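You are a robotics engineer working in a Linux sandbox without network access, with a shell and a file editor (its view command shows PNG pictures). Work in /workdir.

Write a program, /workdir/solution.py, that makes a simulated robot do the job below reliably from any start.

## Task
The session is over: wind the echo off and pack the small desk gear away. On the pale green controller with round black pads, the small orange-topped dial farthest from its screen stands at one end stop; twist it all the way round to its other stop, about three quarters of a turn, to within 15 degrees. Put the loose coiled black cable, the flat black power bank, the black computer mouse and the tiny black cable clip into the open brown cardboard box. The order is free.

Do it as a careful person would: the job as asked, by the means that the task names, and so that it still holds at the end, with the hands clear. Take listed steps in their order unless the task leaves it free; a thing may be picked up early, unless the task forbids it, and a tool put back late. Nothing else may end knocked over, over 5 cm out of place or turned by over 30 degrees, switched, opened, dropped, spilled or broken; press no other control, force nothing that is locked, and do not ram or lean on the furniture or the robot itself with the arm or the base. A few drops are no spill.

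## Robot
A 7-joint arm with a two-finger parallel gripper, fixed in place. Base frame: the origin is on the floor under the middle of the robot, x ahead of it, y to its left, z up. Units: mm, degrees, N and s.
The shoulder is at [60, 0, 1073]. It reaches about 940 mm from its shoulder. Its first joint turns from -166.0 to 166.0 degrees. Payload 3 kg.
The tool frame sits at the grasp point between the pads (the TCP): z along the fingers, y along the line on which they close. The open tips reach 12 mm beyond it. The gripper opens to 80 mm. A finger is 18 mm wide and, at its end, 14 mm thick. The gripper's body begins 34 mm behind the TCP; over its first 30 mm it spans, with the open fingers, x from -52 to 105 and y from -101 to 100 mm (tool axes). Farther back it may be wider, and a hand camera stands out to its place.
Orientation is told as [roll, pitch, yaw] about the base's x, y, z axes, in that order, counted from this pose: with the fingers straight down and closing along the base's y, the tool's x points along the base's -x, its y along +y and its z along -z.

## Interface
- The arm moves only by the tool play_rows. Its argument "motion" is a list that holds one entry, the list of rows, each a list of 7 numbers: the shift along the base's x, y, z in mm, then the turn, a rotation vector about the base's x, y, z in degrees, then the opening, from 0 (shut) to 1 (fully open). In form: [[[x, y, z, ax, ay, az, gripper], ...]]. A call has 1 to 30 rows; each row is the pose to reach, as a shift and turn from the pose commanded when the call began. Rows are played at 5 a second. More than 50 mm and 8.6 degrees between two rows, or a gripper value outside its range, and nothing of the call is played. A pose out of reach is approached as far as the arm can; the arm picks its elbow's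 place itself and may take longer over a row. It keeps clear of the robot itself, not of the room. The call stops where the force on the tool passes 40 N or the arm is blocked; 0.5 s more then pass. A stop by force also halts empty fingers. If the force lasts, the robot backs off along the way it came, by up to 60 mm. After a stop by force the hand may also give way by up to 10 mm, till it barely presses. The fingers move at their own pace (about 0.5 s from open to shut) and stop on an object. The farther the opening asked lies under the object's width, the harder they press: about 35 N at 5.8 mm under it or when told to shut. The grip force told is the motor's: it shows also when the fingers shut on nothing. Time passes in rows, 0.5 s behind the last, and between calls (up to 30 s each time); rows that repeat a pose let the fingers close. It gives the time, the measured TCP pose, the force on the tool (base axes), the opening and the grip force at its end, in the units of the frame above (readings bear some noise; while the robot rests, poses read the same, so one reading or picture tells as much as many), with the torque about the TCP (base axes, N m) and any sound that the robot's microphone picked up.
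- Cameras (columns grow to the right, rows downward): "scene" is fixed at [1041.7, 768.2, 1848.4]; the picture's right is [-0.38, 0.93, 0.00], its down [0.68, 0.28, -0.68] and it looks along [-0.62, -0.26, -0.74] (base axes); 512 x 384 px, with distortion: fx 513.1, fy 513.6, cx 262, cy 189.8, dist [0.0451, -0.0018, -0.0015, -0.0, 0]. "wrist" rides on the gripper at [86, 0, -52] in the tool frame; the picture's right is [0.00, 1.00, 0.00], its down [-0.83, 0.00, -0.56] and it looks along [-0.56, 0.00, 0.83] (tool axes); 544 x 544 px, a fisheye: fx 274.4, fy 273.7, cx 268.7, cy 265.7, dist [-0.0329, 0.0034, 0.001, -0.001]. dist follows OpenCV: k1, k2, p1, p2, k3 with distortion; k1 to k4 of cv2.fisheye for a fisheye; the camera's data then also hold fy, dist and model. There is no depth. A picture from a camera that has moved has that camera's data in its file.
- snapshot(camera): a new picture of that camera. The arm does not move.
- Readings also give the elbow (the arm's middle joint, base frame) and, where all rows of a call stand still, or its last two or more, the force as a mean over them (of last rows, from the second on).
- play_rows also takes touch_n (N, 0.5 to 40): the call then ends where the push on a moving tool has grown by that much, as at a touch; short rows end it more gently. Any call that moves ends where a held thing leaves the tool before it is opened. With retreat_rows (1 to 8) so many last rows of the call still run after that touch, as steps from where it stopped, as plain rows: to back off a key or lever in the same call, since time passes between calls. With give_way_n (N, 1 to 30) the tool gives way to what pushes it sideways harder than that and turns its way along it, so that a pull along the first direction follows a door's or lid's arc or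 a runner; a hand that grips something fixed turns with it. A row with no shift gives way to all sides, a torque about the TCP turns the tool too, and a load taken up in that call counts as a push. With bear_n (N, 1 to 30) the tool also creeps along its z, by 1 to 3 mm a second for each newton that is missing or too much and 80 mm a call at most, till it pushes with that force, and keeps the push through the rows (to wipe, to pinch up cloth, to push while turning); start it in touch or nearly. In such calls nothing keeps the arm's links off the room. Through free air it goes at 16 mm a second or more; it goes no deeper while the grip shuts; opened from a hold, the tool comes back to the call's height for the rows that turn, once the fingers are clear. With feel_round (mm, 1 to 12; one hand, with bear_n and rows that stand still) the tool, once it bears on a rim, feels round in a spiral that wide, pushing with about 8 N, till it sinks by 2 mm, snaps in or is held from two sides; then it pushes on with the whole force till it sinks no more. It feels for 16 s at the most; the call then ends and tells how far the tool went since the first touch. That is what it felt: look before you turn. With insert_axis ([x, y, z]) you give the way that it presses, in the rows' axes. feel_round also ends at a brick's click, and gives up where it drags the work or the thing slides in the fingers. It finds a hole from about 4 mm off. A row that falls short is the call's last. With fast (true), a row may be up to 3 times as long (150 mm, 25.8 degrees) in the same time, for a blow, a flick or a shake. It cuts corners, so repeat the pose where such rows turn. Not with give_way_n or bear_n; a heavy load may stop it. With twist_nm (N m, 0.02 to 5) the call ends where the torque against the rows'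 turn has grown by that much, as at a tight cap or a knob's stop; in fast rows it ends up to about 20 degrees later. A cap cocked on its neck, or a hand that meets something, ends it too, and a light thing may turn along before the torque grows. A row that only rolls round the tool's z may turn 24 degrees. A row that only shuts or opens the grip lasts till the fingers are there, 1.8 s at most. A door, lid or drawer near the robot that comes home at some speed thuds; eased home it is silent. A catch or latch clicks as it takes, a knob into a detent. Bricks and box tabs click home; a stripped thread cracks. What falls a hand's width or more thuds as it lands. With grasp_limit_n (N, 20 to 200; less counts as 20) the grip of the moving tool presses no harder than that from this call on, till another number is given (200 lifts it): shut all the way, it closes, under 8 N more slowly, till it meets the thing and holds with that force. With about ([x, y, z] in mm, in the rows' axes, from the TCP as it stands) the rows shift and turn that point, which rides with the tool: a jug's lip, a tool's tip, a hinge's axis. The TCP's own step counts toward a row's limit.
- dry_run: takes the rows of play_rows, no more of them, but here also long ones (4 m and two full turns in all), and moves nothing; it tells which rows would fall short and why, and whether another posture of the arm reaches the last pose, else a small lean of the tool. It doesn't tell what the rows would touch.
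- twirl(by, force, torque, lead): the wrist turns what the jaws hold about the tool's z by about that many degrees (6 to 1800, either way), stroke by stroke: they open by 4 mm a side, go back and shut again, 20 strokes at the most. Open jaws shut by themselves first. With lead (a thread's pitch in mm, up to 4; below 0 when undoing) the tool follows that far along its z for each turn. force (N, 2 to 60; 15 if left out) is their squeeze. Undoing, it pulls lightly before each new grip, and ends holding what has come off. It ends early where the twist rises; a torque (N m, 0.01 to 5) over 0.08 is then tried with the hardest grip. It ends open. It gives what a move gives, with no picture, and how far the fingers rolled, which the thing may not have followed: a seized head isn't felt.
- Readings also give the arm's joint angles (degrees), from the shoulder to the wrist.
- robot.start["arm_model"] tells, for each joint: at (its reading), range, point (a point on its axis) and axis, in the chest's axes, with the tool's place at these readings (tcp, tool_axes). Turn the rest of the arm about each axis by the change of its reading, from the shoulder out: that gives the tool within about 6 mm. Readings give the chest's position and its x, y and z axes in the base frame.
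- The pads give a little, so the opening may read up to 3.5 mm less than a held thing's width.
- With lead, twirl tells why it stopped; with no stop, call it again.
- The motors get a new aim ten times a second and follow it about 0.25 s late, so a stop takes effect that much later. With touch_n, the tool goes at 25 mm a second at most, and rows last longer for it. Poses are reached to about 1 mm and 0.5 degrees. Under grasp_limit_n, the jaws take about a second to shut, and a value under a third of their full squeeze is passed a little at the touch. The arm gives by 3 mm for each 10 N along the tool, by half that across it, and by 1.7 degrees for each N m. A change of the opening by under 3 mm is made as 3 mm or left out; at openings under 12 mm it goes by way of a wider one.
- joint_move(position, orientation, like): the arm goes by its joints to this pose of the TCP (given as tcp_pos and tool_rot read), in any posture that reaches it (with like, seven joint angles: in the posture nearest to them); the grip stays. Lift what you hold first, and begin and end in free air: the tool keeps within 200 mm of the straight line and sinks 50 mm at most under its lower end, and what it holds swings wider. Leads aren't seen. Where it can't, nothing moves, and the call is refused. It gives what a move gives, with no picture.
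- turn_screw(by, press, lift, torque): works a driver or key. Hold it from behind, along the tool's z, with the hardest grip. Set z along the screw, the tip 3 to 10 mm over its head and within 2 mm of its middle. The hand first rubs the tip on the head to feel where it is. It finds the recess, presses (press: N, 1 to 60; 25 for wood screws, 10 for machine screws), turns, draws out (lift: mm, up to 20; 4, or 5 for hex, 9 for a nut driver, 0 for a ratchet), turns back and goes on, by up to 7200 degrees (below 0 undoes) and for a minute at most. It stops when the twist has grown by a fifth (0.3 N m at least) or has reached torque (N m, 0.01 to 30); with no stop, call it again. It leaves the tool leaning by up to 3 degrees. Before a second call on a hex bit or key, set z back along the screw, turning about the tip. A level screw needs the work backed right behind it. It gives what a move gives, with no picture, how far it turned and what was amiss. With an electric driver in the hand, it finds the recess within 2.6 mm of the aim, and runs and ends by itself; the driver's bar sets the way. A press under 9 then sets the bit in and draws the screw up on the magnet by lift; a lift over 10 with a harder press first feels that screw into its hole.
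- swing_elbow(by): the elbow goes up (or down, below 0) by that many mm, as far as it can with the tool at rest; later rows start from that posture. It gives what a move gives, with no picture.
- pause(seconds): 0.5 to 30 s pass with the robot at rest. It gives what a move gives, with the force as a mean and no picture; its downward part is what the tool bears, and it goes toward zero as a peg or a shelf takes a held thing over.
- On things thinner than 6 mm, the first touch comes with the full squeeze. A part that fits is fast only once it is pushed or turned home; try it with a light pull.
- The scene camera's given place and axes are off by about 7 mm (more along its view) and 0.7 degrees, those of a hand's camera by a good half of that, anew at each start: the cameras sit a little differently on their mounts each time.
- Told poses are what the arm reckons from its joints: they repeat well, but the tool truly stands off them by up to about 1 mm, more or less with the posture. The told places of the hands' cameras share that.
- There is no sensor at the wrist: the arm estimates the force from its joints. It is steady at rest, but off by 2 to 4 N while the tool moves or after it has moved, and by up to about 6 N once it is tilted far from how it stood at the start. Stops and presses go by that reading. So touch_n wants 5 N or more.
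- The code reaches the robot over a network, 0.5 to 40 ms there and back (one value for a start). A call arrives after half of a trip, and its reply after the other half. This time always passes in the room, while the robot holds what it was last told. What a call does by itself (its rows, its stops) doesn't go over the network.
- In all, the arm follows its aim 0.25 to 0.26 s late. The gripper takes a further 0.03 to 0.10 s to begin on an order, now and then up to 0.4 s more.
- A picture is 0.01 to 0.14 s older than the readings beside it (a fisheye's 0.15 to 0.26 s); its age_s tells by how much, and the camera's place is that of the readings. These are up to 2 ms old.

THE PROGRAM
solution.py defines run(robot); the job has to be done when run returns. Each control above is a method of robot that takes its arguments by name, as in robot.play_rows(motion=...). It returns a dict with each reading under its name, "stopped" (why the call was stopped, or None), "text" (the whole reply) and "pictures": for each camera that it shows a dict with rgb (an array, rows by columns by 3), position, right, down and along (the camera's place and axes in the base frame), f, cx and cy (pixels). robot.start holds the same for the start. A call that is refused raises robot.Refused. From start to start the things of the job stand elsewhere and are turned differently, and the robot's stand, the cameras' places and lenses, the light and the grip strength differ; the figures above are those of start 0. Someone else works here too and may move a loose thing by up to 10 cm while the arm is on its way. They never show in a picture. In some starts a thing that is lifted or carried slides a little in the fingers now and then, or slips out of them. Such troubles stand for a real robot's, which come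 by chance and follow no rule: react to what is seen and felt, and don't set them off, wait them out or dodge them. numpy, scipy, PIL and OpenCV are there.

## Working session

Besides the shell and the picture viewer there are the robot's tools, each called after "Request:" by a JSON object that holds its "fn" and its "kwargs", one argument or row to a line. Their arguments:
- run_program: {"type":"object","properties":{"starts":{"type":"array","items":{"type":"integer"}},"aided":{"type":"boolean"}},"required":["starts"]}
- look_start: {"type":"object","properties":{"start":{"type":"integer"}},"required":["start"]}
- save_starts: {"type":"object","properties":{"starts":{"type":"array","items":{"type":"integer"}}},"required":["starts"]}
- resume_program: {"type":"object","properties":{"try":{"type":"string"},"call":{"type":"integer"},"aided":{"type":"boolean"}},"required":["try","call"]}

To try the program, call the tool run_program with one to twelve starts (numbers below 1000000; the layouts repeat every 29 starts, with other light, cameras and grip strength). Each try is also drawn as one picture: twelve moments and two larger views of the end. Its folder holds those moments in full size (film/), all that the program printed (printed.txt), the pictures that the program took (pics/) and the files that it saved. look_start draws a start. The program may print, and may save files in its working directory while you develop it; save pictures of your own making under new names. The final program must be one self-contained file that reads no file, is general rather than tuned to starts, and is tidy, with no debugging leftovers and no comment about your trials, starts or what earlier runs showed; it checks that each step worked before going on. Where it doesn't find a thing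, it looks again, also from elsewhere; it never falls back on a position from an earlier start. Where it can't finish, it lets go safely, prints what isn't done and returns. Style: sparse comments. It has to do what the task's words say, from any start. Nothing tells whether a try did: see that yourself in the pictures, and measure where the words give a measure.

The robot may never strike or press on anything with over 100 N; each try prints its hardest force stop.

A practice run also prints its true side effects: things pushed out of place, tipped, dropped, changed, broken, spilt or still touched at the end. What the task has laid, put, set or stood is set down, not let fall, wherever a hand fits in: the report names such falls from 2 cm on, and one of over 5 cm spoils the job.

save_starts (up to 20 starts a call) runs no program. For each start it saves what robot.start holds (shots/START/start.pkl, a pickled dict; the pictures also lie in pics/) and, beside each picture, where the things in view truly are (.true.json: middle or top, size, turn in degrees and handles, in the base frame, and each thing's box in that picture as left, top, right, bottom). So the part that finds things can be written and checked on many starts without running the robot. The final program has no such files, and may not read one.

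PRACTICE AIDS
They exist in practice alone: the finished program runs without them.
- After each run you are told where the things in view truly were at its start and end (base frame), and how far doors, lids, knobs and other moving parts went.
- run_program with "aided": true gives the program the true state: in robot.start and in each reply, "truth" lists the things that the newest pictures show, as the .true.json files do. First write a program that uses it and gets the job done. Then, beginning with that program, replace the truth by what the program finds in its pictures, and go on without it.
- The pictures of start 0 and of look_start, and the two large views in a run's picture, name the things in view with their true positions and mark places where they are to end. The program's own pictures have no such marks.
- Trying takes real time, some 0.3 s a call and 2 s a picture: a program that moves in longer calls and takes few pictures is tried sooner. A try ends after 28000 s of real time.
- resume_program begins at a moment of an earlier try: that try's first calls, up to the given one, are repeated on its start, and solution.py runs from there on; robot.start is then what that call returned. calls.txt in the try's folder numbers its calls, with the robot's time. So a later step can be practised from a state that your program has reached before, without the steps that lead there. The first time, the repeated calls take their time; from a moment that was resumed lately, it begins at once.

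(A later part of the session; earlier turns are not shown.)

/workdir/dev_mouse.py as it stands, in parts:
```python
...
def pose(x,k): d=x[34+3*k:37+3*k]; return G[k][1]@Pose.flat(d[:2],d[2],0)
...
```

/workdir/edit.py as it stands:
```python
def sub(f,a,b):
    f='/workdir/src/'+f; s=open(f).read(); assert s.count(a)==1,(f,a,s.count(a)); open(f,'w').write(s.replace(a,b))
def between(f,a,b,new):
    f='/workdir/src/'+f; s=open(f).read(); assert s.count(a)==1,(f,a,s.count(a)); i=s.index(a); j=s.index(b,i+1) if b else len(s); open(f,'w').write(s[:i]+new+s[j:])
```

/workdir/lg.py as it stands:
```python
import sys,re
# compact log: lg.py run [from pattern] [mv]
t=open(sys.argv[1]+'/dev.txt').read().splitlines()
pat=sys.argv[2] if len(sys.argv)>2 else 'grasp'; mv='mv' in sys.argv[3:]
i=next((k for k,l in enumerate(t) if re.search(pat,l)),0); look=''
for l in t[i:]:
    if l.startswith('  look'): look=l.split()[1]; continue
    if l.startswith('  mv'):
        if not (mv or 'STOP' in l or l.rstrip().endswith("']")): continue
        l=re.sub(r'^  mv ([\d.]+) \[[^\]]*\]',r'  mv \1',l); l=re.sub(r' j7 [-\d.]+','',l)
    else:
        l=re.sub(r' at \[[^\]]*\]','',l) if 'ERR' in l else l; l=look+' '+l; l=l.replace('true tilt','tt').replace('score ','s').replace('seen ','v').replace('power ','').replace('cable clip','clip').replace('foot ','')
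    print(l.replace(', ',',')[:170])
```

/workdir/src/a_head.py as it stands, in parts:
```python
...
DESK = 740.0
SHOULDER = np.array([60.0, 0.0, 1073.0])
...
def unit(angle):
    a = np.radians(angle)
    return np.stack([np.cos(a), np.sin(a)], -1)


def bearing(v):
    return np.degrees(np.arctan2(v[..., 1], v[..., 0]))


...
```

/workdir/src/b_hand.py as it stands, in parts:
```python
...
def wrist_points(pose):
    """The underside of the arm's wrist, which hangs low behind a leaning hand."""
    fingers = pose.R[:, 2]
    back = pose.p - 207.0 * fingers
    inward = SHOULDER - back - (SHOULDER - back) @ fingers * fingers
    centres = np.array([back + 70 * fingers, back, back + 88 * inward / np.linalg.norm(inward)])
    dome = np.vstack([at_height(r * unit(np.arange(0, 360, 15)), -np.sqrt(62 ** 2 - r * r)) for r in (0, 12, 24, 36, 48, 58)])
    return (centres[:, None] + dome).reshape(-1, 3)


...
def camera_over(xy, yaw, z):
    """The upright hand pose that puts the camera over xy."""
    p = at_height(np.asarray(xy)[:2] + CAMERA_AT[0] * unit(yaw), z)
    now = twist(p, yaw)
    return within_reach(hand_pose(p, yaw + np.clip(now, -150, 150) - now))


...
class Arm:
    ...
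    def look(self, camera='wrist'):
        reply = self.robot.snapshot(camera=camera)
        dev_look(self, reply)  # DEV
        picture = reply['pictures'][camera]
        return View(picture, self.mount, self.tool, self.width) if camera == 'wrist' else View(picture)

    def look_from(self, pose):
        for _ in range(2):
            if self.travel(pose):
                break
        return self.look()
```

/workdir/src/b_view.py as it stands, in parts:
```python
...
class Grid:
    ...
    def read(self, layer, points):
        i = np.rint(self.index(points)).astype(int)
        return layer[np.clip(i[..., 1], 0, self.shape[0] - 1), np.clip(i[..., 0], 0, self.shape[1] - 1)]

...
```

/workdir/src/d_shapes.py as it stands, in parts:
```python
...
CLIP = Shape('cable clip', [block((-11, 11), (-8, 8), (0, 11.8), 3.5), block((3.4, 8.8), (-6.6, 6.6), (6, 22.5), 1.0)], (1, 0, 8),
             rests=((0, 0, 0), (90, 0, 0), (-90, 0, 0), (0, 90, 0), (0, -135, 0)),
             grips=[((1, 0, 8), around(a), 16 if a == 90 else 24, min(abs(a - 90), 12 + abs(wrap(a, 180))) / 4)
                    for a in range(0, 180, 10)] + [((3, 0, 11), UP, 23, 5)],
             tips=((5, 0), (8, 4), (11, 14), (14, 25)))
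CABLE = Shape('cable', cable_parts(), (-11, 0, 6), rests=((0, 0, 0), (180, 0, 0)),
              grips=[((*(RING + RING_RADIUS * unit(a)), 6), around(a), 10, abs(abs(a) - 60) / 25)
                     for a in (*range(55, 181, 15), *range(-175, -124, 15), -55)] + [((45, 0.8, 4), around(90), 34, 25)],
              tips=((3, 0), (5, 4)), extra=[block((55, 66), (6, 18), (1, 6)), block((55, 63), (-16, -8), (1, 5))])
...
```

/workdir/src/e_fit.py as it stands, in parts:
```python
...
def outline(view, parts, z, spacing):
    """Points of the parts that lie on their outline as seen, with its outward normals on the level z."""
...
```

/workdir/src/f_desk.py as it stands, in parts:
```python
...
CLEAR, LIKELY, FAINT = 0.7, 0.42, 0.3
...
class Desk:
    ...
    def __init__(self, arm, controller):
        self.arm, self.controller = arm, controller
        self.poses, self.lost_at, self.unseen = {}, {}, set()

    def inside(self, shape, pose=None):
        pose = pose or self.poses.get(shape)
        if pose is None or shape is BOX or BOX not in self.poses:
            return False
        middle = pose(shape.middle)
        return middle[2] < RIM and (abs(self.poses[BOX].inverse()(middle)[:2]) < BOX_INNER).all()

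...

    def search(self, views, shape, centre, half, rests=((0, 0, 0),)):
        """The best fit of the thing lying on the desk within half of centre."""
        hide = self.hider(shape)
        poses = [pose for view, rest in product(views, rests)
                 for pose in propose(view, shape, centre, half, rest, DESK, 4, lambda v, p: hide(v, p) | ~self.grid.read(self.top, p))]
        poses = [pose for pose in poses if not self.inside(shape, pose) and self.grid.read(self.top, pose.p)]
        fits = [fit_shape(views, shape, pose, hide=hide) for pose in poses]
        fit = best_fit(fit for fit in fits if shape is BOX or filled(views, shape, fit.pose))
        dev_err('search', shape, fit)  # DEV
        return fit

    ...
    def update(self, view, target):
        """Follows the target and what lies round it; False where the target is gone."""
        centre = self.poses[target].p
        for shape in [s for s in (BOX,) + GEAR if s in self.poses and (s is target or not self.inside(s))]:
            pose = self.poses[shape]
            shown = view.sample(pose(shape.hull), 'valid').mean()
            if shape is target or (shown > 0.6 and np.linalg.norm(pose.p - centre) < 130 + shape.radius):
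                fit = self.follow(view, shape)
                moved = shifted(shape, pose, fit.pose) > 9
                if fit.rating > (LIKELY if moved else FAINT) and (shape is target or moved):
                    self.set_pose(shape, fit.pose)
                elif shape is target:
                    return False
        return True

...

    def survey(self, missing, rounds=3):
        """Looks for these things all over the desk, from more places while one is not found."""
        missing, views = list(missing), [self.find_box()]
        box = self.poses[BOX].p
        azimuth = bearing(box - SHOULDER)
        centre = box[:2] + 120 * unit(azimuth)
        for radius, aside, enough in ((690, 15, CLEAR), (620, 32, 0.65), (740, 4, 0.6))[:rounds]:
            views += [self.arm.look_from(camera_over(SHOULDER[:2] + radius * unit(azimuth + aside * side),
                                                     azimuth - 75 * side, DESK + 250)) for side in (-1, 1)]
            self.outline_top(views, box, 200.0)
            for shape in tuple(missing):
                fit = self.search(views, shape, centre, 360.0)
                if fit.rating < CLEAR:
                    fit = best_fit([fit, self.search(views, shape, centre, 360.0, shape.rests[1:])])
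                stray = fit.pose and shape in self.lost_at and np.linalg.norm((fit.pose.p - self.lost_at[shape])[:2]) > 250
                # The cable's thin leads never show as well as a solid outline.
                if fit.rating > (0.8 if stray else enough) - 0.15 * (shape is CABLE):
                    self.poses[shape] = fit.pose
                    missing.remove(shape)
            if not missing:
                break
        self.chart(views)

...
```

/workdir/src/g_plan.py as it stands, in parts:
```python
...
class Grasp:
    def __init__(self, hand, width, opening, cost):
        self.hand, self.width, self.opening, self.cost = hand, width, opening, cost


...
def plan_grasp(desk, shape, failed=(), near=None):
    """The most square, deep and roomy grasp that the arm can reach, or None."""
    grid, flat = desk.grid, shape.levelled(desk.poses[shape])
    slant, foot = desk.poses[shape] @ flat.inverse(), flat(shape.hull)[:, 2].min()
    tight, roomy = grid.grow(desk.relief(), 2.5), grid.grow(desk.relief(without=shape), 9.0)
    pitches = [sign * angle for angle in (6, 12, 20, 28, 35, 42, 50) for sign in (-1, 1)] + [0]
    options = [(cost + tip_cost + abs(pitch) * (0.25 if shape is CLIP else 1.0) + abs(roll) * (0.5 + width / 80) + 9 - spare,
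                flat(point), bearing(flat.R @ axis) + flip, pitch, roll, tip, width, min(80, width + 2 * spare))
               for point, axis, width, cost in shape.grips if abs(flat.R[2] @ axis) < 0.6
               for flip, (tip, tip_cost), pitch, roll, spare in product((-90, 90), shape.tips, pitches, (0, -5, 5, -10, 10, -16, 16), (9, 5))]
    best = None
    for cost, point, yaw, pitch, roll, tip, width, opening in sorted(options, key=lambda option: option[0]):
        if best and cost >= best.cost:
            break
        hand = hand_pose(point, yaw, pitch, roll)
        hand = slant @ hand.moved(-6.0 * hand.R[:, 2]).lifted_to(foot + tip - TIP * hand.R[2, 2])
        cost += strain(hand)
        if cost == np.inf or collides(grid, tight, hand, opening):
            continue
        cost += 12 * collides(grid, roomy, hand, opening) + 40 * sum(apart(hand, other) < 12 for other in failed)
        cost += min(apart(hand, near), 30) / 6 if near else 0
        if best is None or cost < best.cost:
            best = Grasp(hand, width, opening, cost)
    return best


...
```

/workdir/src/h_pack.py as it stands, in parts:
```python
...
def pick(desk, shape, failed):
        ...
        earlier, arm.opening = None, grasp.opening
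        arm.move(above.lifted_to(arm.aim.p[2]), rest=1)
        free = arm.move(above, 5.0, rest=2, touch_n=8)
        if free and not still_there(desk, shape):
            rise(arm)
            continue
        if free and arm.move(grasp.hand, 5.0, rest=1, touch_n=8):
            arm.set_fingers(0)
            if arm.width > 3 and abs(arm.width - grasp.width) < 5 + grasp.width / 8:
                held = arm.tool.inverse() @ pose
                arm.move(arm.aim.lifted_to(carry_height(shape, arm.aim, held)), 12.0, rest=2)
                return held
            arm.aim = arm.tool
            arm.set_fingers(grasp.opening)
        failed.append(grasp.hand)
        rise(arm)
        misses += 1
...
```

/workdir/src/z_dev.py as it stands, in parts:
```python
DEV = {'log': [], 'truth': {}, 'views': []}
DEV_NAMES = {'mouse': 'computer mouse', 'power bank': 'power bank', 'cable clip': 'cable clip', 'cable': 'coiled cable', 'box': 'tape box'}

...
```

View /workdir/v/a.png

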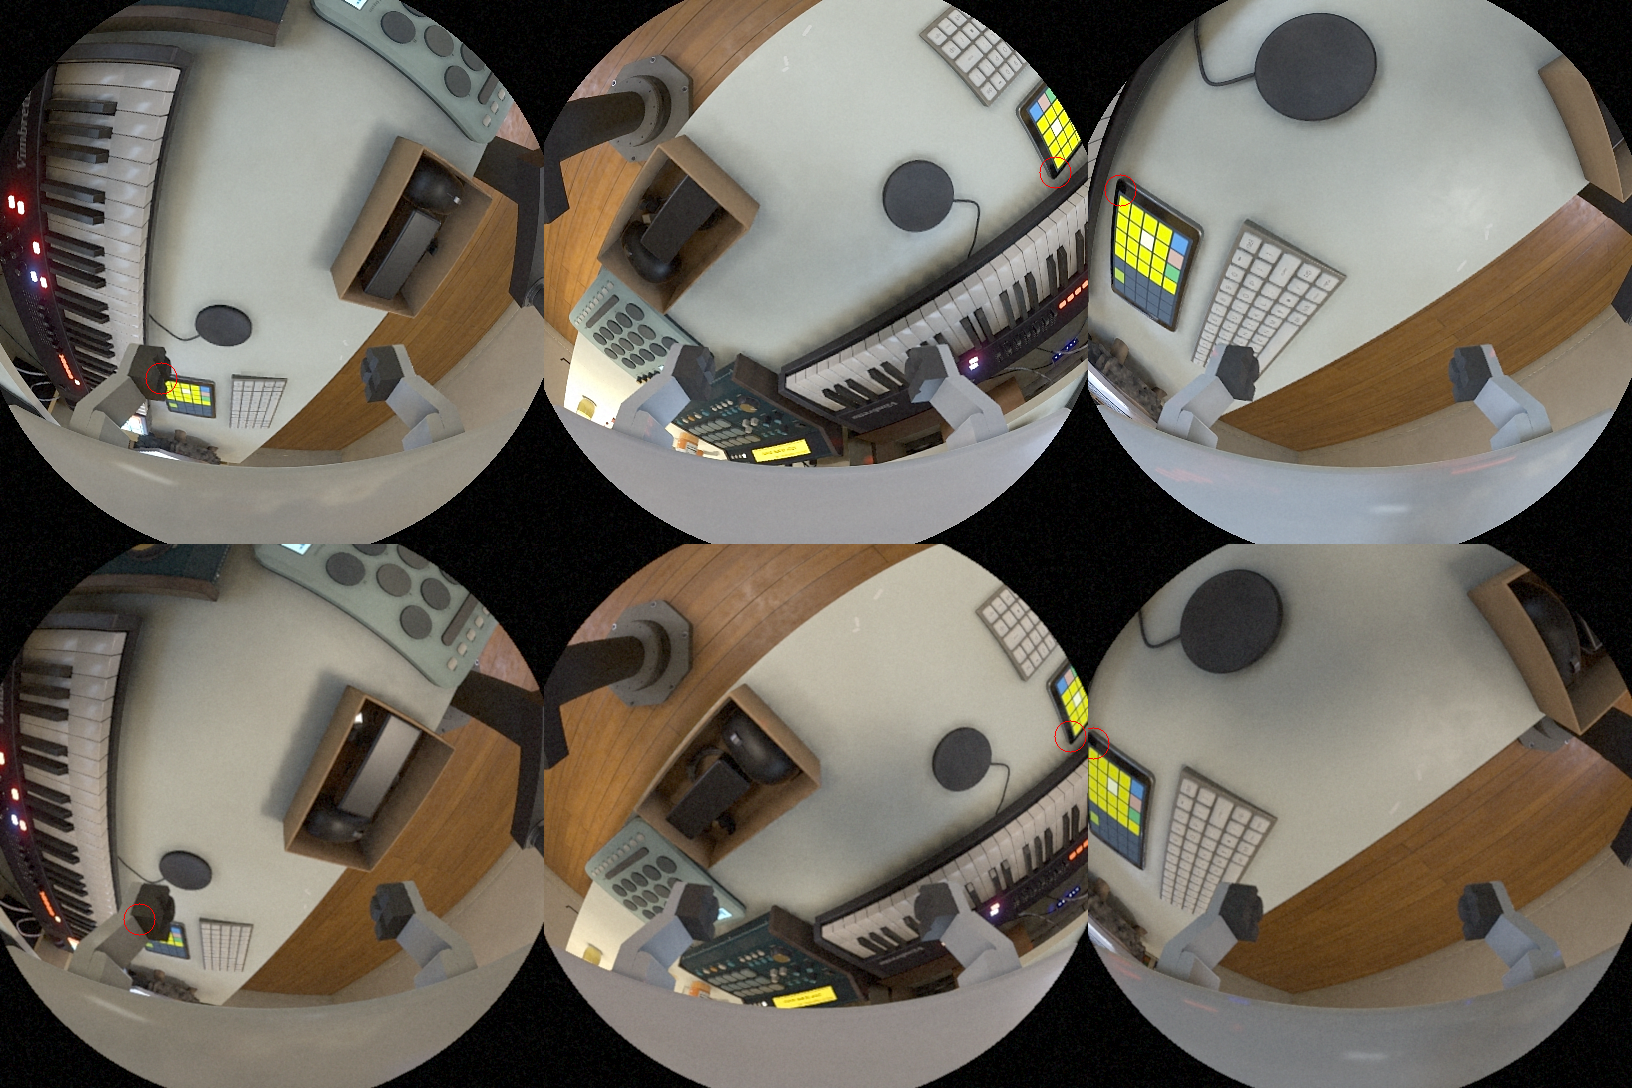

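```bash
cd /workdir; for r in runs/009* runs/010* runs/013*; do echo -n "$r: "; awk '/^grasp/{exit} /^search/{print}' $r/dev.txt | sed -E 's/^search ([a-z ]+) at.* score ([0-9.]+) seen ([0-9.]+) ERR \[([^,]*), ([^,]*),.*/\1 \2 v\3 (\4,\5) |/; s/power //; s/cable clip/clip/' | tr '\n' ' '; echo; done; echo; for n in "mouse" "cable at" "power bank" "cable clip"; do echo $n: $(cat runs/009*/dev.txt runs/013*/dev.txt | grep -A1 "^  look.*w \(79\|80\)" | grep "^follow $n" | grep "foot \[740" | sed -E 's/.* score ([0-9.]+) seen ([0-9.]+).*/\1/' | sort | tr '\n' ' '); done
```

```text
runs/009_start0: box 0.93 v1.00 (0.0,-0.8) | mouse 0.93 v3.00 (0.3,1.3) | bank 0.95 v3.00 (1.1,-0.5) | cable 0.80 v3.00 (1.3,0.4) | clip 0.95 v3.00 (1.0,0.9) | 
runs/009_start22: box 0.88 v1.00 (0.2,-0.8) | mouse 0.81 v3.00 (0.3,0.8) | bank 0.89 v3.00 (0.3,0.0) | cable 0.78 v2.97 (0.4,-0.6) | clip 0.91 v3.00 (0.2,1.4) | 
runs/009_start4: box 0.64 v1.00 (0.0,-0.5) | mouse 0.87 v3.00 (0.6,0.5) | bank 0.90 v2.84 (-0.0,-0.0) | cable 0.83 v3.00 (0.1,-0.1) | clip 0.89 v3.00 (0.7,-0.3) | 
runs/010_start2: box 0.70 v0.95 (-0.2,0.3) | mouse 0.83 v2.99 (-0.3,0.5) | bank 0.90 v3.00 (-0.5,0.4) | cable 0.79 v3.00 (-1.2,-0.8) | clip 0.91 v3.00 (-1.0,-1.6) | 
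runs/010_start5: box 0.91 v1.00 (0.4,-1.2) | mouse 0.94 v2.91 (0.2,-0.3) | bank 0.84 v3.00 (-0.3,-1.4) | cable 0.81 v3.00 (0.7,0.3) | clip 0.95 v3.00 (-0.6,-1.6) | 
runs/010_start7: box 0.75 v1.00 (0.3,-1.4) | mouse 0.91 v2.59 (-0.3,-1.0) | bank 0.96 v3.00 (0.6,-1.1) | cable 0.82 v2.85 (-0.1,-1.9) | clip 0.96 v3.00 (1.3,-1.0) | 
runs/013_start1: box 0.63 v1.00 (-0.7,1.0) | mouse 0.95 v2.58 (-0.6,1.0) | bank 0.92 v3.00 (-0.5,0.8) | cable 0.85 v3.00 (0.6,1.5) | clip 0.97 v3.00 (0.9,0.8) | 
runs/013_start10: box 0.87 v1.00 (0.4,-1.7) | mouse 0.84 v3.00 (-0.1,0.5) | bank 0.92 v2.95 (0.7,0.0) | cable 0.80 v2.94 (0.1,0.3) | clip 0.92 v2.68 (0.6,0.4) | 
runs/013_start12: box 0.63 v1.00 (0.3,-0.2) | mouse 0.77 v2.54 (-0.7,0.7) | bank 0.89 v3.00 (1.3,-0.6) | cable 0.80 v2.83 (0.6,-1.2) | clip 0.91 v3.00 (1.3,0.2) | 
runs/013_start14: box 0.96 v1.00 (-1.4,-0.6) | mouse 0.87 v2.45 (-0.4,1.1) | bank 0.90 v3.00 (-0.1,-0.7) | cable 0.80 v3.00 (-2.1,-0.3) | clip 0.87 v3.00 (0.4,-1.4) | 
runs/013_start5: box 0.92 v1.00 (0.4,-1.3) | mouse 0.92 v2.91 (1.0,0.3) | bank 0.84 v3.00 (1.1,-1.3) | cable 0.82 v3.00 (0.9,-0.2) | clip 0.95 v3.00 (0.7,-0.4) | 
runs/013_start8: box 0.90 v1.00 (0.3,0.1) | mouse 0.83 v3.00 (-0.7,1.8) | bank 0.88 v3.00 (1.2,0.9) | cable 0.82 v2.91 (-0.5,-0.2) | clip 0.93 v3.00 (1.1,3.0) | 

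mouse: 0.02 0.02 0.70 0.72 0.73 0.73 0.74 0.75 0.77 0.78 0.80 0.81 0.83 0.85 0.85 0.86 0.87 0.87 0.88 0.88 0.88
cable at: 0.66 0.66 0.67
power bank: 0.37 0.75 0.83 0.84 0.84 0.85 0.88
cable clip: 0.00 0.73 0.92 0.92 0.92 0.94 0.95 0.95 0.96 0.96 0.96 0.96 0.96 0.97 0.97 0.97 0.97 0.97 0.97 0.97 0.98 0.98 0.98 0.98 0.98
```

```bash
cd /workdir; cat > e.py <<'EOF'
from edit import *
sub('b_hand.py', """    centres = np.array([back + 70 * fingers, back, back + 88 * inward / np.linalg.norm(inward)])
""", """    inward /= np.linalg.norm(inward)
    centres = np.array([back + 70 * fingers, back] + [back + 88 * inward + side * np.cross(fingers, inward) for side in (-82, 0, 82)])
""")
sub('h_pack.py', "if arm.width > 3 and abs(arm.width - grasp.width) < 5 + grasp.width / 8:",
    "if any(abs(arm.width - width) < 5 + width / 8 for _, _, width, _ in shape.grips):")
sub('g_plan.py', """    def __init__(self, hand, width, opening, cost):
        self.hand, self.width, self.opening, self.cost = hand, width, opening, cost""", """    def __init__(self, hand, opening, cost):
        self.hand, self.opening, self.cost = hand, opening, cost""")
sub('g_plan.py', "pitch, roll, tip, width, min(80, width + 2 * spare))", "pitch, roll, tip, min(80, width + 2 * spare))")
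sub('g_plan.py', "for cost, point, yaw, pitch, roll, tip, width, opening in", "for cost, point, yaw, pitch, roll, tip, opening in")
sub('g_plan.py', "Grasp(hand, width, opening, cost)", "Grasp(hand, opening, cost)")
sub('f_desk.py', "self.poses, self.lost_at, self.unseen = {}, {}, set()", "self.poses, self.lost_at, self.unseen, self.decoys = {}, {}, set(), []")
sub('f_desk.py', """        poses = [pose for pose in poses if not self.inside(shape, pose) and self.grid.read(self.top, pose.p)]
""", """        poses = [pose for pose in poses if self.plausible(shape, pose)]
""")
sub('f_desk.py', """    def search(self, views""", """    def plausible(self, shape, pose):
        \"\"\"Whether the thing may lie there: on the open desk, within the arm's range, and not on a known look-alike.\"\"\"
        decoy = shape is CLIP and any(np.linalg.norm(pose.p - place) < 25 for place in self.decoys)
        near = np.linalg.norm((pose.p - SHOULDER)[:2]) < 940
        return near and not decoy and not self.inside(shape, pose) and self.grid.read(self.top, pose.p)

    def search(self, views""")
sub('f_desk.py', "if fit.rating > (LIKELY if moved else FAINT) and (shape is target or moved):",
    "if fit.rating > (LIKELY if moved else FAINT) + 0.25 * (shape is CLIP) and (shape is target or moved):")
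between('f_desk.py', "                stray = fit.pose", "                    self.poses[shape] = fit.pose", """                # The cable's thin leads never show as well as a solid outline.
                if fit.rating > enough - 0.15 * (shape is CABLE) and self.confirm(shape, fit):
""")
sub('f_desk.py', """    def survey(self""", """    def confirm(self, shape, fit):
        \"\"\"From afar many a dark corner passes for the tiny clip, so a doubtful find of it gets a close look.\"\"\"
        if shape is not CLIP or (fit.score > 0.86 and fit.seen > 2):
            return True
        place, azimuth = fit.pose.p, bearing(fit.pose.p - SHOULDER) + 90
        view = self.arm.look_from(camera_over(place[:2] - 30 * unit(azimuth), azimuth, DESK + 150))
        if self.search([view], shape, place, 40.0, shape.rests).rating > 0.74:
            return True
        self.decoys.append(place)
        return False

    def survey(self""")
EOF
python e.py && python build.py; cat dev_t6.py | head -60
```

```text
1574 lines
from dev_lib import *
import time
SH={s.name:s for s in GEAR+(BOX,)}
def desk_of(s):
    P,H,o,C=pickle.load(open(f'v/desk{s}.pkl','rb')); d=Desk(type("A",(),{"aim":hand_pose((0,0,0),45)}),Pose(*C)); d.poses={SH[k]:Pose(*v) for k,v in P.items()}; d.heights=H; d.grid=Grid(o+600,600.,2.); return d
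def ang(h): return np.round(Rotation.from_matrix(h.R@FINGERS_DOWN).as_euler('xyz',degrees=True)).tolist()
if __name__=='__main__':
  ims=[]
  for s in (4,6,11,13,22,28):
    d=desk_of(s); print(s)
    for sh in GEAR:
        t=time.time(); g=plan_grasp(d,sh); t1=time.time()-t
        if g is None: print('  ',sh.name,None); continue
        held=g.hand.inverse()@d.poses[sh]
        t=time.time(); d.arm.width=g.width; sp=plan_spot(d,sh,held,False)
        out=f'   {sh.name:10s} z {g.hand.p[2]:.1f} {ang(g.hand)} cost {g.cost:.1f} open {g.opening} {t1:.1f}s'
        if sp is None: print(out,'no spot'); continue
        P=d.poses[BOX].inverse()@sp.hand@held
        print(out,'| spot',np.round(P(sh.middle),1).tolist(),round(P.yaw),'tcp z',round(sp.hand.p[2],1),'fall',round(float(sp.fall),1),'risk',round(float(sp.risk),1),np.round(sp.dev,1),f'{time.time()-t:.1f}s')
        P=P.moved([0,0,-sp.fall])
        if sh is MOUSE:
            e=np.sign(P.p[0]); P=P.moved([e*(95.5-(P(sh.hull)[:,0]*e).max()),0,0])
        d.poses[sh]=d.poses[BOX]@P
    g=Grid((0,0),(110,75),1.); h=np.zeros(g.shape); g.build(h,BOX_WALLS)
    for sh in GEAR: g.build(h,[(d.poses[BOX].inverse()@d.poses[sh])(p) for p in sh.solid])
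    ims.append(cv2.applyColorMap(np.clip(h*4,0,255).astype('u1'),cv2.COLORMAP_TURBO)[::-1])
  tile(ims,3,'v/z.png')
```

Request:
{"fn": "run_program", "kwargs": {
  "starts": [14,15,16,17,18,19],
  "aided": true
}}

```text
start 14: the program ran to its end; ended at 340 s after 144 calls; force stops 0; side effects: none; picture: runs/014_start14/film.png
truly, at the start (base frame, mm): pad controller echo dial middle [669.0, -209.0, 768.0], turned to 270.0 degrees (shut 0.0, open 270.0); coiled cable middle [681.0, 207.0, 747.0], turned 118.0 degrees; tape box middle [535.0, 250.0, 771.0], turned -90.0 degrees; power bank middle [730.0, 320.0, 753.0], turned -90.0 degrees; computer mouse middle [497.0, 442.0, 761.0], turned 6.0 degrees; cable clip middle [807.0, 388.0, 751.0], turned 24.0 degrees
truly, at the end (base frame, mm): pad controller echo dial middle [669.0, -209.0, 768.0], turned to -0.0 degrees (shut 0.0, open 270.0); coiled cable middle [541.0, 215.0, 751.0], turned 123.0 degrees; tape box middle [535.0, 250.0, 771.0], turned -90.0 degrees; power bank middle [535.0, 219.0, 771.0], turned 0.0 degrees; computer mouse middle [533.0, 316.0, 765.0], turned 89.0 degrees; cable clip middle [573.0, 210.0, 769.0], turned -3.0 degrees; computer mouse scroll wheel middle [506.0, 313.0, 771.0], turned to 0.0 degrees (shut 0.0, open 360.0); charging pad middle [712.0, 500.0, 745.0], turned -90.0 degrees; midi keyboard middle g key middle [881.0, 407.0, 794.0], turned to -0.0 degrees (shut 0.0, open 3.0); midi keyboard middle a key middle [881.0, 384.0, 794.0], turned to -0.0 degrees (shut 0.0, open 3.0); midi keyboard middle d key middle [876.0, 478.0, 794.0], turned to -0.0 degrees (shut 0.0, open 3.0); midi keyboard middle f key middle [887.0, 432.0, 794.0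], turned to -0.0 degrees (shut 0.0, open 3.0); midi keyboard middle b key middle [887.0, 359.0, 794.0], turned to -0.0 degrees (shut 0.0, open 3.0); midi keyboard middle e key middle [888.0, 453.0, 794.0], turned to -0.0 degrees (shut 0.0, open 3.0); midi keyboard high d key middle [876.0, 313.0, 794.0], turned to -0.0 degrees (shut 0.0, open 3.0); midi keyboard high c key middle [888.0, 338.0, 794.0], turned to -0.0 degrees (shut 0.0, open 3.0)
truly, parts that move: pad controller echo dial turns from 0 (shut) to 270 (open) degrees: 270 at the start, -0 to 270 on the way, -0 at the end; pad controller pad eight slides from 0 (shut) to 2 (open) mm: -0 at the start, -0 to -0 on the way, -0 at the end; pad controller pad thirteen slides from 0 (shut) to 2 (open) mm: -0 at the start, -0 to -0 on the way, -0 at the end; pad controller pad seven slides from 0 (shut) to 2 (open) mm: -0 at the start, -0 to -0 on the way, -0 at the end; pad controller pad fourteen slides from 0 (shut) to 2 (open) mm: -0 at the start, -0 to -0 on the way, -0 at the end; pad controller pad three slides from 0 (shut) to 2 (open) mm: -0 at the start, -0 to -0 on the way, -0 at the end; pad controller pad nine slides from 0 (shut) to 2 (open) mm: -0 at the start, -0 to -0 on the way, -0 at the end; pad controller pad twelve slides from 0 (shut) to 2 (open) mm: -0 at the start, -0 to -0 on the way, -0 at the end

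start 15: the program ran to its end; ended at 365 s after 152 calls; force stops 0; side effects: none; picture: runs/014_start15/film.png
truly, at the start (base frame, mm): pad controller echo dial middle [621.0, 326.0, 768.0], turned to 270.0 degrees (shut 0.0, open 270.0); coiled cable middle [321.0, 642.0, 747.0], turned -110.0 degrees; tape box middle [201.0, 555.0, 771.0], turned -45.0 degrees; power bank middle [290.0, 743.0, 753.0], turned -45.0 degrees; computer mouse middle [34.0, 728.0, 761.0], turned -76.0 degrees; cable clip middle [389.0, 742.0, 751.0], turned 169.0 degrees; computer mouse scroll wheel middle [60.0, 737.0, 767.0], turned to -0.0 degrees (shut 0.0, open 360.0); pad controller rec key middle [310.0, 399.0, 762.0], slid to -0.0 (shut 0.0, open 2.0)
truly, at the end (base frame, mm): pad controller echo dial middle [621.0, 326.0, 768.0], turned to 0.0 degrees (shut 0.0, open 270.0); coiled cable middle [219.0, 538.0, 751.0], turned -84.0 degrees; tape box middle [201.0, 555.0, 771.0], turned -45.0 degrees; power bank middle [223.0, 535.0, 771.0], turned 45.0 degrees; computer mouse middle [157.0, 604.0, 765.0], turned -46.0 degrees; cable clip middle [268.0, 546.0, 755.0], turned -177.0 degrees; computer mouse scroll wheel middle [175.0, 624.0, 771.0], turned to -0.0 degrees (shut 0.0, open 360.0); charging pad middle [150.0, 857.0, 745.0], turned -45.0 degrees; computer keyboard right key middle [-49.0, 849.0, 747.0], slid to -0.0 (shut 0.0, open 2.0); computer keyboard up key middle [-37.0, 867.0, 748.0], slid to -0.0 (shut 0.0, open 2.0); computer keyboard close bracket key middle [-14.0, 902.0, 751.0], slid to -0.0 (shut 0.0, open 2.0); midi keyboard middle a key middle [351.0, 894.0, 794.0], turned to -0.0 degrees (shut 0.0, open 3.0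); midi keyboard middle g key middle [334.0, 911.0, 794.0], turned to -0.0 degrees (shut 0.0, open 3.0); computer keyboard enter key middle [-34.0, 890.0, 750.0], slid to -0.0 (shut 0.0, open 2.0); midi keyboard high d key middle [397.0, 841.0, 794.0], turned to -0.0 degrees (shut 0.0, open 3.0); computer keyboard delete key middle [-2.0, 919.0, 753.0], slid to -0.0 (shut 0.0, open 2.0)
truly, parts that move: pad controller echo dial turns from 0 (shut) to 270 (open) degrees: 270 at the start, -0 to 270 on the way, 0 at the end; computer mouse scroll wheel turns from 0 (shut) to 360 (open) degrees: -0 at the start, -0 to -0 on the way, -0 at the end; pad controller rec key slides from 0 (shut) to 2 (open) mm: -0 at the start, -0 to -0 on the way, -0 at the end; pad controller pad seven slides from 0 (shut) to 2 (open) mm: -0 at the start, -0 to -0 on the way, -0 at the end; pad controller pad eight slides from 0 (shut) to 2 (open) mm: -0 at the start, -0 to -0 on the way, -0 at the end; pad controller pad thirteen slides from 0 (shut) to 2 (open) mm: -0 at the start, -0 to -0 on the way, -0 at the end; pad controller pad three slides from 0 (shut) to 2 (open) mm: -0 at the start, -0 to -0 on the way, -0 at the end; pad controller pad twelve slides from 0 (shut) to 2 (open) mm: -0 at the start, -0 to -0 on the way, -0 at the end

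start 16: the program ran to its end; ended at 307 s after 137 calls; force stops 0; side effects: none; picture: runs/014_start16/film.png
truly, at the start (base frame, mm): pad controller echo dial middle [619.0, -159.0, 768.0], turned to 270.0 degrees (shut 0.0, open 270.0); coiled cable middle [632.0, 224.0, 747.0], turned 159.0 degrees; tape box middle [485.0, 300.0, 771.0], turned -90.0 degrees; power bank middle [680.0, 370.0, 753.0], turned -90.0 degrees; computer mouse middle [488.0, 531.0, 761.0], turned 84.0 degrees; cable clip middle [735.0, 300.0, 751.0], turned -48.0 degrees; computer mouse scroll wheel middle [461.0, 531.0, 767.0], turned to -0.0 degrees (shut 0.0, open 360.0)
truly, at the end (base frame, mm): pad controller echo dial middle [619.0, -159.0, 768.0], turned to -0.0 degrees (shut 0.0, open 270.0); coiled cable middle [489.0, 319.0, 751.0], turned 126.0 degrees; tape box middle [485.0, 298.0, 771.0], turned -90.0 degrees; power bank middle [486.0, 328.0, 771.0], turned 0.0 degrees; computer mouse middle [488.0, 234.0, 765.0], turned 86.0 degrees; cable clip middle [436.0, 347.0, 760.0], turned 178.0 degrees; charging pad middle [662.0, 550.0, 745.0], turned -90.0 degrees; computer keyboard up key middle [537.0, 689.0, 748.0], slid to -0.0 (shut 0.0, open 2.0); computer keyboard right key middle [516.0, 685.0, 747.0], slid to -0.0 (shut 0.0, open 2.0); computer keyboard close bracket key middle [578.0, 697.0, 751.0], slid to -0.0 (shut 0.0, open 2.0); midi keyboard middle g key middle [831.0, 457.0, 794.0], turned to -0.0 degrees (shut 0.0, open 3.0); midi keyboard middle d key middle [826.0, 528.0, 794.0], turned to -0.0 degrees (shut 0.0, open 3.0); computer keyboard delete key middle [599.0, 701.0, 753.0], slid to -0.0 (shut 0.0, open 2.0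); midi keyboard middle a key middle [831.0, 434.0, 794.0], turned to -0.0 degrees (shut 0.0, open 3.0); computer keyboard enter key middle [556.0, 704.0, 750.0], slid to -0.0 (shut 0.0, open 2.0); midi keyboard middle f key middle [837.0, 482.0, 794.0], turned to -0.0 degrees (shut 0.0, open 3.0)
truly, parts that move: pad controller echo dial turns from 0 (shut) to 270 (open) degrees: 270 at the start, -0 to 270 on the way, -0 at the end; computer mouse scroll wheel turns from 0 (shut) to 360 (open) degrees: -0 at the start, -0 to -0 on the way, -0 at the end; pad controller pad eight slides from 0 (shut) to 2 (open) mm: -0 at the start, -0 to -0 on the way, -0 at the end; pad controller pad thirteen slides from 0 (shut) to 2 (open) mm: -0 at the start, -0 to -0 on the way, -0 at the end; pad controller pad seven slides from 0 (shut) to 2 (open) mm: -0 at the start, -0 to -0 on the way, -0 at the end; pad controller pad fourteen slides from 0 (shut) to 2 (open) mm: -0 at the start, -0 to -0 on the way, -0 at the end; pad controller pad twelve slides from 0 (shut) to 2 (open) mm: -0 at the start, -0 to -0 on the way, -0 at the end; pad controller pad three slides from 0 (shut) to 2 (open) mm: -0 at the start, -0 to -0 on the way, -0 at the end

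start 17: the program ran to its end; ended at 291 s after 133 calls; force stops 0; side effects: none; picture: runs/014_start17/film.png
truly, at the start (base frame, mm): pad controller echo dial middle [586.0, 290.0, 768.0], turned to 270.0 degrees (shut 0.0, open 270.0); coiled cable middle [319.0, 575.0, 747.0], turned -33.0 degrees; tape box middle [166.0, 520.0, 771.0], turned -45.0 degrees; power bank middle [255.0, 707.0, 753.0], turned -45.0 degrees; computer mouse middle [12.0, 685.0, 761.0], turned -88.0 degrees; cable clip middle [190.0, 741.0, 751.0], turned 138.0 degrees; computer mouse scroll wheel middle [39.0, 689.0, 767.0], turned to -0.0 degrees (shut 0.0, open 360.0); pad controller rec key middle [275.0, 363.0, 762.0], slid to -0.0 (shut 0.0, open 2.0); pad controller pad one middle [331.0, 396.0, 762.0], slid to -0.0 (shut 0.0, open 2.0); pad controller stop key middle [290.0, 342.0, 762.0], slid to -0.0 (shut 0.0, open 2.0)
truly, at the end (base frame, mm): pad controller echo dial middle [585.0, 290.0, 768.0], turned to 0.0 degrees (shut 0.0, open 270.0); coiled cable middle [185.0, 506.0, 751.0], turned -39.0 degrees; tape box middle [166.0, 520.0, 771.0], turned -45.0 degrees; power bank middle [186.0, 496.0, 771.0], turned 45.0 degrees; computer mouse middle [121.0, 567.0, 765.0], turned -46.0 degrees; cable clip middle [228.0, 513.0, 755.0], turned 45.0 degrees; computer mouse scroll wheel middle [139.0, 588.0, 771.0], turned to -0.0 degrees (shut 0.0, open 360.0); charging pad middle [115.0, 822.0, 745.0], turned -45.0 degrees; computer keyboard up key middle [-72.0, 831.0, 748.0], slid to -0.0 (shut 0.0, open 2.0); computer keyboard right key middle [-84.0, 814.0, 747.0], slid to -0.0 (shut 0.0, open 2.0); midi keyboard middle g key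 middle [299.0, 875.0, 794.0], turned to -0.0 degrees (shut 0.0, open 3.0); midi keyboard middle a key middle [316.0, 859.0, 794.0], turned to -0.0 degrees (shut 0.0, open 3.0); computer keyboard close bracket key middle [-49.0, 867.0, 751.0], slid to -0.0 (shut 0.0, open 2.0); midi keyboard middle d key middle [246.0, 922.0, 794.0], turned to -0.0 degrees (shut 0.0, open 3.0); computer keyboard delete key middle [-37.0, 884.0, 753.0], slid to -0.0 (shut 0.0, open 2.0); midi keyboard middle f key middle [286.0, 898.0, 794.0], turned to -0.0 degrees (shut 0.0, open 3.0)
truly, parts that move: pad controller echo dial turns from 0 (shut) to 270 (open) degrees: 270 at the start, -0 to 270 on the way, 0 at the end; computer mouse scroll wheel turns from 0 (shut) to 360 (open) degrees: -0 at the start, -0 to -0 on the way, -0 at the end; pad controller rec key slides from 0 (shut) to 2 (open) mm: -0 at the start, -0 to -0 on the way, -0 at the end; pad controller pad one slides from 0 (shut) to 2 (open) mm: -0 at the start, -0 to -0 on the way, -0 at the end; pad controller stop key slides from 0 (shut) to 2 (open) mm: -0 at the start, -0 to -0 on the way, -0 at the end; pad controller pad eight slides from 0 (shut) to 2 (open) mm: -0 at the start, -0 to -0 on the way, -0 at the end; pad controller pad thirteen slides from 0 (shut) to 2 (open) mm: -0 at the start, -0 to -0 on the way, -0 at the end; pad controller pad fourteen slides from 0 (shut) to 2 (open) mm: -0 at the start, -0 to -0 on the way, -0 at the end

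start 18: the program ran to its end; ended at 336 s after 137 calls; force stops 0; side effects: none; picture: runs/014_start18/film.png
truly, at the start (base frame, mm): pad controller echo dial middle [621.0, 255.0, 768.0], turned to 270.0 degrees (shut 0.0, open 270.0); coiled cable middle [332.0, 535.0, 747.0], turned 128.0 degrees; tape box middle [202.0, 484.0, 771.0], turned -45.0 degrees; power bank middle [252.0, 646.0, 753.0], turned -56.0 degrees; computer mouse middle [108.0, 654.0, 761.0], turned -73.0 degrees; cable clip middle [349.0, 687.0, 751.0], turned 90.0 degrees; pad controller pad one middle [366.0, 361.0, 762.0], slid to -0.0 (shut 0.0, open 2.0); pad controller rec key middle [310.0, 328.0, 762.0], slid to -0.0 (shut 0.0, open 2.0); pad controller pad six middle [418.0, 367.0, 762.0], slid to -0.0 (shut 0.0, open 2.0); pad controller pad eleven middle [442.0, 414.0, 762.0], slid to -0.0 (shut 0.0, open 2.0); pad controller stop key middle [325.0, 306.0, 762.0], slid to -0.0 (shut 0.0, open 2.0); pad controller pad two middle [395.0, 320.0, 762.0], slid to -0.0 (shut 0.0, open 2.0); pad controller play key middle [340.0, 285.0, 762.0], slid to -0.0 (shut 0.0, open 2.0); pad controller pad twelve middle [470.0, 373.0, 762.0], slid to -0.0 (shut 0.0, open 2.0); pad controller pad seven middle [447.0, 326.0, 762.0], slid to -0.0 (shut 0.0, open 2.0); pad controller undo key middle [355.0, 264.0, 762.0], slid to -0.0 (shut 0.0, open 2.0)
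truly, at the end (base frame, mm): pad controller echo dial middle [621.0, 255.0, 768.0], turned to -0.0 degrees (shut 0.0, open 270.0); coiled cable middle [188.0, 502.0, 751.0], turned -16.0 degrees; tape box middle [203.0, 483.0, 771.0], turned -45.0 degrees; power bank middle [182.0, 505.0, 771.0], turned -135.0 degrees; computer mouse middle [250.0, 436.0, 765.0], turned -45.0 degrees; cable clip middle [149.0, 480.0, 769.0], turned -44.0 degrees; charging pad middle [150.0, 786.0, 745.0], turned -45.0 degrees; midi keyboard middle g key middle [335.0, 840.0, 794.0], turned to -0.0 degrees (shut 0.0, open 3.0); midi keyboard middle d key middle [281.0, 886.0, 794.0], turned to -0.0 degrees (shut 0.0, open 3.0); midi keyboard middle a key middle [351.0, 823.0, 794.0], turned to -0.0 degrees (shut 0.0, open 3.0); midi keyboard middle f key middle [322.0, 862.0, 794.0], turned to -0.0 degrees (shut 0.0, open 3.0); midi keyboard middle e key middle [308.0, 877.0, 794.0], turned to -0.0 degrees (shut 0.0, open 3.0); midi keyboard middle b key middle [374.0, 810.0, 794.0], turned to -0.0 degrees (shut 0.0, open 3.0); midi keyboard high d key middle [398.0, 770.0, 794.0], turned to -0.0 degrees (shut 0.0, open 3.0); midi keyboard high c key middle [388.0, 796.0, 794.0], turned to -0.0 degrees (shut 0.0, open 3.0); midi keyboard middle c key middle [272.0, 912.0, 794.0], turned to -0.0 degrees (shut 0.0, open 3.0)
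truly, parts that move: pad controller echo dial turns from 0 (shut) to 270 (open) degrees: 270 at the start, -0 to 270 on the way, -0 at the end; pad controller pad one slides from 0 (shut) to 2 (open) mm: -0 at the start, -0 to -0 on the way, -0 at the end; pad controller rec key slides from 0 (shut) to 2 (open) mm: -0 at the start, -0 to -0 on the way, -0 at the end; pad controller pad six slides from 0 (shut) to 2 (open) mm: -0 at the start, -0 to -0 on the way, -0 at the end; pad controller pad eleven slides from 0 (shut) to 2 (open) mm: -0 at the start, -0 to -0 on the way, -0 at the end; pad controller stop key slides from 0 (shut) to 2 (open) mm: -0 at the start, -0 to -0 on the way, -0 at the end; pad controller pad two slides from 0 (shut) to 2 (open) mm: -0 at the start, -0 to -0 on the way, -0 at the end; pad controller play key slides from 0 (shut) to 2 (open) mm: -0 at the start, -0 to -0 on the way, -0 at the end

start 19: the program ran to its end; ended at 320 s after 139 calls; force stops 0; side effects: none; picture: runs/014_start19/film.png
truly, at the start (base frame, mm): pad controller echo dial middle [550.0, 255.0, 768.0], turned to 270.0 degrees (shut 0.0, open 270.0); coiled cable middle [271.0, 553.0, 747.0], turned 169.0 degrees; tape box middle [131.0, 484.0, 771.0], turned -45.0 degrees; power bank middle [182.0, 652.0, 753.0], turned 140.0 degrees; computer mouse middle [20.0, 652.0, 761.0], turned 55.0 degrees; cable clip middle [225.0, 742.0, 751.0], turned -96.0 degrees; computer mouse scroll wheel middle [-4.0, 665.0, 767.0], turned to -0.0 degrees (shut 0.0, open 360.0); pad controller rec key middle [239.0, 328.0, 762.0], slid to -0.0 (shut 0.0, open 2.0); pad controller stop key middle [254.0, 306.0, 762.0], slid to -0.0 (shut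 0.0, open 2.0); pad controller pad one middle [295.0, 361.0, 762.0], slid to -0.0 (shut 0.0, open 2.0); pad controller play key middle [269.0, 285.0, 762.0], slid to -0.0 (shut 0.0, open 2.0)
truly, at the end (base frame, mm): pad controller echo dial middle [551.0, 256.0, 768.0], turned to 0.0 degrees (shut 0.0, open 270.0); coiled cable middle [156.0, 463.0, 751.0], turned 168.0 degrees; tape box middle [131.0, 484.0, 771.0], turned -45.0 degrees; power bank middle [152.0, 463.0, 771.0], turned 45.0 degrees; computer mouse middle [83.0, 530.0, 765.0], turned 134.0 degrees; cable clip middle [183.0, 505.0, 761.0], turned -133.0 degrees; charging pad middle [79.0, 786.0, 745.0], turned -45.0 degrees; computer mouse scroll wheel middle [65.0, 509.0, 771.0], turned to -0.0 degrees (shut 0.0, open 360.0); midi keyboard middle d key middle [211.0, 886.0, 794.0], turned to -0.0 degrees (shut 0.0, open 3.0); computer keyboard close bracket key middle [-84.0, 831.0, 751.0], slid to -0.0 (shut 0.0, open 2.0); midi keyboard middle g key middle [264.0, 840.0, 794.0], turned to -0.0 degrees (shut 0.0, open 3.0); computer keyboard up key middle [-108.0, 796.0, 748.0], slid to -0.0 (shut 0.0, open 2.0); computer keyboard delete key middle [-72.0, 849.0, 753.0], slid to -0.0 (shut 0.0, open 2.0); midi keyboard middle f key middle [251.0, 862.0, 794.0], turned to -0.0 degrees (shut 0.0, open 3.0); computer keyboard right key middle [-119.0, 779.0, 747.0], slid to -0.0 (shut 0.0, open 2.0); midi keyboard middle e key middle [237.0, 877.0, 794.0], turned to -0.0 degrees (shut 0.0, open 3.0)
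truly, parts that move: pad controller echo dial turns from 0 (shut) to 270 (open) degrees: 270 at the start, -0 to 270 on the way, 0 at the end; computer mouse scroll wheel turns from 0 (shut) to 360 (open) degrees: -0 at the start, -0 to -0 on the way, -0 at the end; pad controller rec key slides from 0 (shut) to 2 (open) mm: -0 at the start, -0 to -0 on the way, -0 at the end; pad controller stop key slides from 0 (shut) to 2 (open) mm: -0 at the start, -0 to -0 on the way, -0 at the end; pad controller pad one slides from 0 (shut) to 2 (open) mm: -0 at the start, -0 to -0 on the way, -0 at the end; pad controller play key slides from 0 (shut) to 2 (open) mm: -0 at the start, -0 to -0 on the way, -0 at the end; pad controller pad thirteen slides from 0 (shut) to 2 (open) mm: -0 at the start, -0 to -0 on the way, -0 at the end; pad controller pad eight slides from 0 (shut) to 2 (open) mm: -0 at the start, -0 to -0 on the way, -0 at the end
```

```bash
cd /workdir; for s in 14 15 16 17 18 19; do echo == $s; python lg.py runs/014_start$s "cal" | grep -E "TROUBLE|END|down,|STOP|drag|aside|fallen|grasp" | grep -v "row .*twist\|torque" | awk '/grasp/{g[$3]=$0; n[$3]++; next} {print} END{for(k in g) print n[k] "x", g[k]}' | cut -c1-170; done
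```

```text
== 14
15    down,fall 4.2
23    down,fall 2.6
  mv 253.0 [534.2,218.9,779.2] [0.0,0.3,89.9] w 49.8 40.7 F [0.2,0.1,-1.1] {'touch_n': 7} STOP stopped in row 12: the force on the tool changed by as much as was asked; t
28    down,fall 1.1
  mv 288.4 [577.3,210.5,780.6] [0.2,-0.1,176.9] w 14.8 40.2 F [-0.6,-0.1,3.0] {'touch_n': 7} STOP stopped in row 3: the force on the tool changed by as much as was asked;
33    down,fall 9.1
39 END | mouse [-66.0,-2.0,765.0] tt0 top 787.0 | bank [31.0,0.0,771.0] tt0 top 784.0 | clip [40.0,38.0,769.0] tt0 top 781.0 | cable [35.0,6.0,751.0] tt0 top 758.0
2x 30 grasp clip [803.5 387.9 758.4] -166 35 34 22.0
2x 12 grasp mouse [497.  437.6 763.6] -264 6 80 8.1
2x 25 grasp bank [729.8 319.9 760.7] 0 0 68 0.1
2x 19 grasp cable [702.3 217.4 755.7] -207 0 28 0.5
== 15
15    down,fall 4.5
21    down,fall 2.7
26    down,fall 0.4
  mv 254.3 [388.8,740.7,852.3] [0.0,-19.9,47.4] w 0.0 25.3 F [-2.0,0.0,1.3]  STOP stopped in row 10: the held thing left the tool; the commanded pose is now the measured 
30 TROUBLE the clip slipped out of the fingers
38    down,fall 1.9
44 END | mouse [-66.0,4.0,765.0] tt0 top 787.0 | bank [30.0,1.0,771.0] tt0 top 784.0 | clip [54.0,41.0,755.0] tt0 top 767.0 | cable [25.0,1.0,751.0] tt0 top 758.0
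4x 35 grasp clip [351.3 733.8 757.6] 76 6 41 6.6
2x 12 grasp mouse [ 29.3 727.  760.7] -168 0 80 0.4
2x 23 grasp bank [291.7 742.9 760.7] 45 0 68 0.3
2x 18 grasp cable [346.6 634.6 755.7] -145 0 28 0.9
== 16
15    down,fall 3.8
22    down,fall 0.5
27    down,fall 0.2
32    down,fall 1.3
38 END | mouse [64.0,3.0,765.0] tt0 top 787.0 | bank [-30.0,1.0,771.0] tt1 top 785.0 | clip [-49.0,-49.0,760.0] tt26 top 777.0 | cable [-21.0,4.0,751.0] tt0 top 758.0
2x 29 grasp clip [732.7 300.4 756.9] -18 20 42 12.8
2x 12 grasp mouse [493.2 530.7 760.7] -185 0 80 0.5
2x 24 grasp bank [682.4 370.2 760.7] 0 0 68 0.4
2x 18 grasp cable [623.6 201.  755.7] -236 0 28 0.3
== 17
15    down,fall 5.5
21    down,fall 16.9
  mv 225.9 [184.8,496.8,778.6] [0.0,0.1,135.0] w 49.9 42.8 F [1.7,-2.0,-2.1] {'touch_n': 7} STOP stopped in row 12: the force on the tool changed by as much as was asked;
26    down,fall 2.1
31    down,fall 8.4
37 END | mouse [-65.0,1.0,765.0] tt0 top 787.0 | bank [31.0,-3.0,771.0] tt0 top 784.0 | clip [49.0,39.0,755.0] tt0 top 767.0 | cable [23.0,4.0,751.0] tt0 top 758.0
2x 28 grasp clip [188.7 741.1 757.7] -222 0 34 0.7
2x 12 grasp mouse [  5.5 684.9 760.7] -179 0 80 0.2
2x 23 grasp bank [256.1 708.1 760.7] 45 0 68 0.5
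2x 18 grasp cable [298.4 615.3 755.7] -174 0 28 3.1
== 18
  mv 135.2 [222.2,458.7,781.8] [0.2,0.0,-142.1] w 54.6 39.5 F [-0.1,0.5,-1.0] {'touch_n': 7} STOP stopped in row 17: the force on the tool changed by as much as was asked
15    down,fall 6.3
24    down,fall 20.5
  mv 246.0 [179.7,506.9,778.9] [0.0,0.0,135.0] w 49.9 40.0 F [-0.4,0.1,-1.6] {'touch_n': 7} STOP stopped in row 13: the force on the tool changed by as much as was asked;
29    down,fall 2.7
  mv 285.1 [148.0,479.0,778.8] [0.1,-0.1,-134.6] w 21.1 40.0 F [-0.8,-1.6,0.7] {'touch_n': 7} STOP stopped in row 16: the force on the tool changed by as much as was aske
34    down,fall 5.7
40 END | mouse [66.0,0.0,765.0] tt0 top 787.0 | bank [-30.0,1.0,771.0] tt0 top 784.0 | clip [-36.0,-40.0,769.0] tt0 top 781.0 | cable [-24.0,3.0,751.0] tt0 top 758.0
2x 31 grasp clip [346.7 686.5 756.9] 29 20 42 15.8
2x 12 grasp mouse [102.3 653.7 763.7] -164 5 80 8.8
2x 26 grasp bank [250.3 643.6 760.7] -146 0 68 0.7
2x 18 grasp cable [370.2 504.  755.7] -121 0 28 5.8
== 19
15    down,fall 5.1
22    down,fall 11.0
  mv 238.6 [151.5,464.1,778.3] [-0.1,0.0,135.2] w 49.9 32.0 F [-1.5,-1.6,-2.5] {'touch_n': 7} STOP stopped in row 12: the force on the tool changed by as much as was aske
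27    down,fall 2.1
32    down,fall 2.8
38 END | mouse [-66.0,-1.0,765.0] tt0 top 787.0 | bank [30.0,0.0,771.0] tt0 top 784.0 | clip [22.0,52.0,761.0] tt50 top 779.0 | cable [33.0,3.0,751.0] tt0 top 758.0
2x 29 grasp clip [224.7 741.3 756.9] 65 20 42 11.8
2x 12 grasp mouse [ 24.7 649.8 763.6] -215 6 80 8.3
2x 24 grasp bank [182.3 651.5 760.7] -130 0 68 0.9
2x 19 grasp cable [278.2 578.9 755.7] -155 0 28 0.6
```

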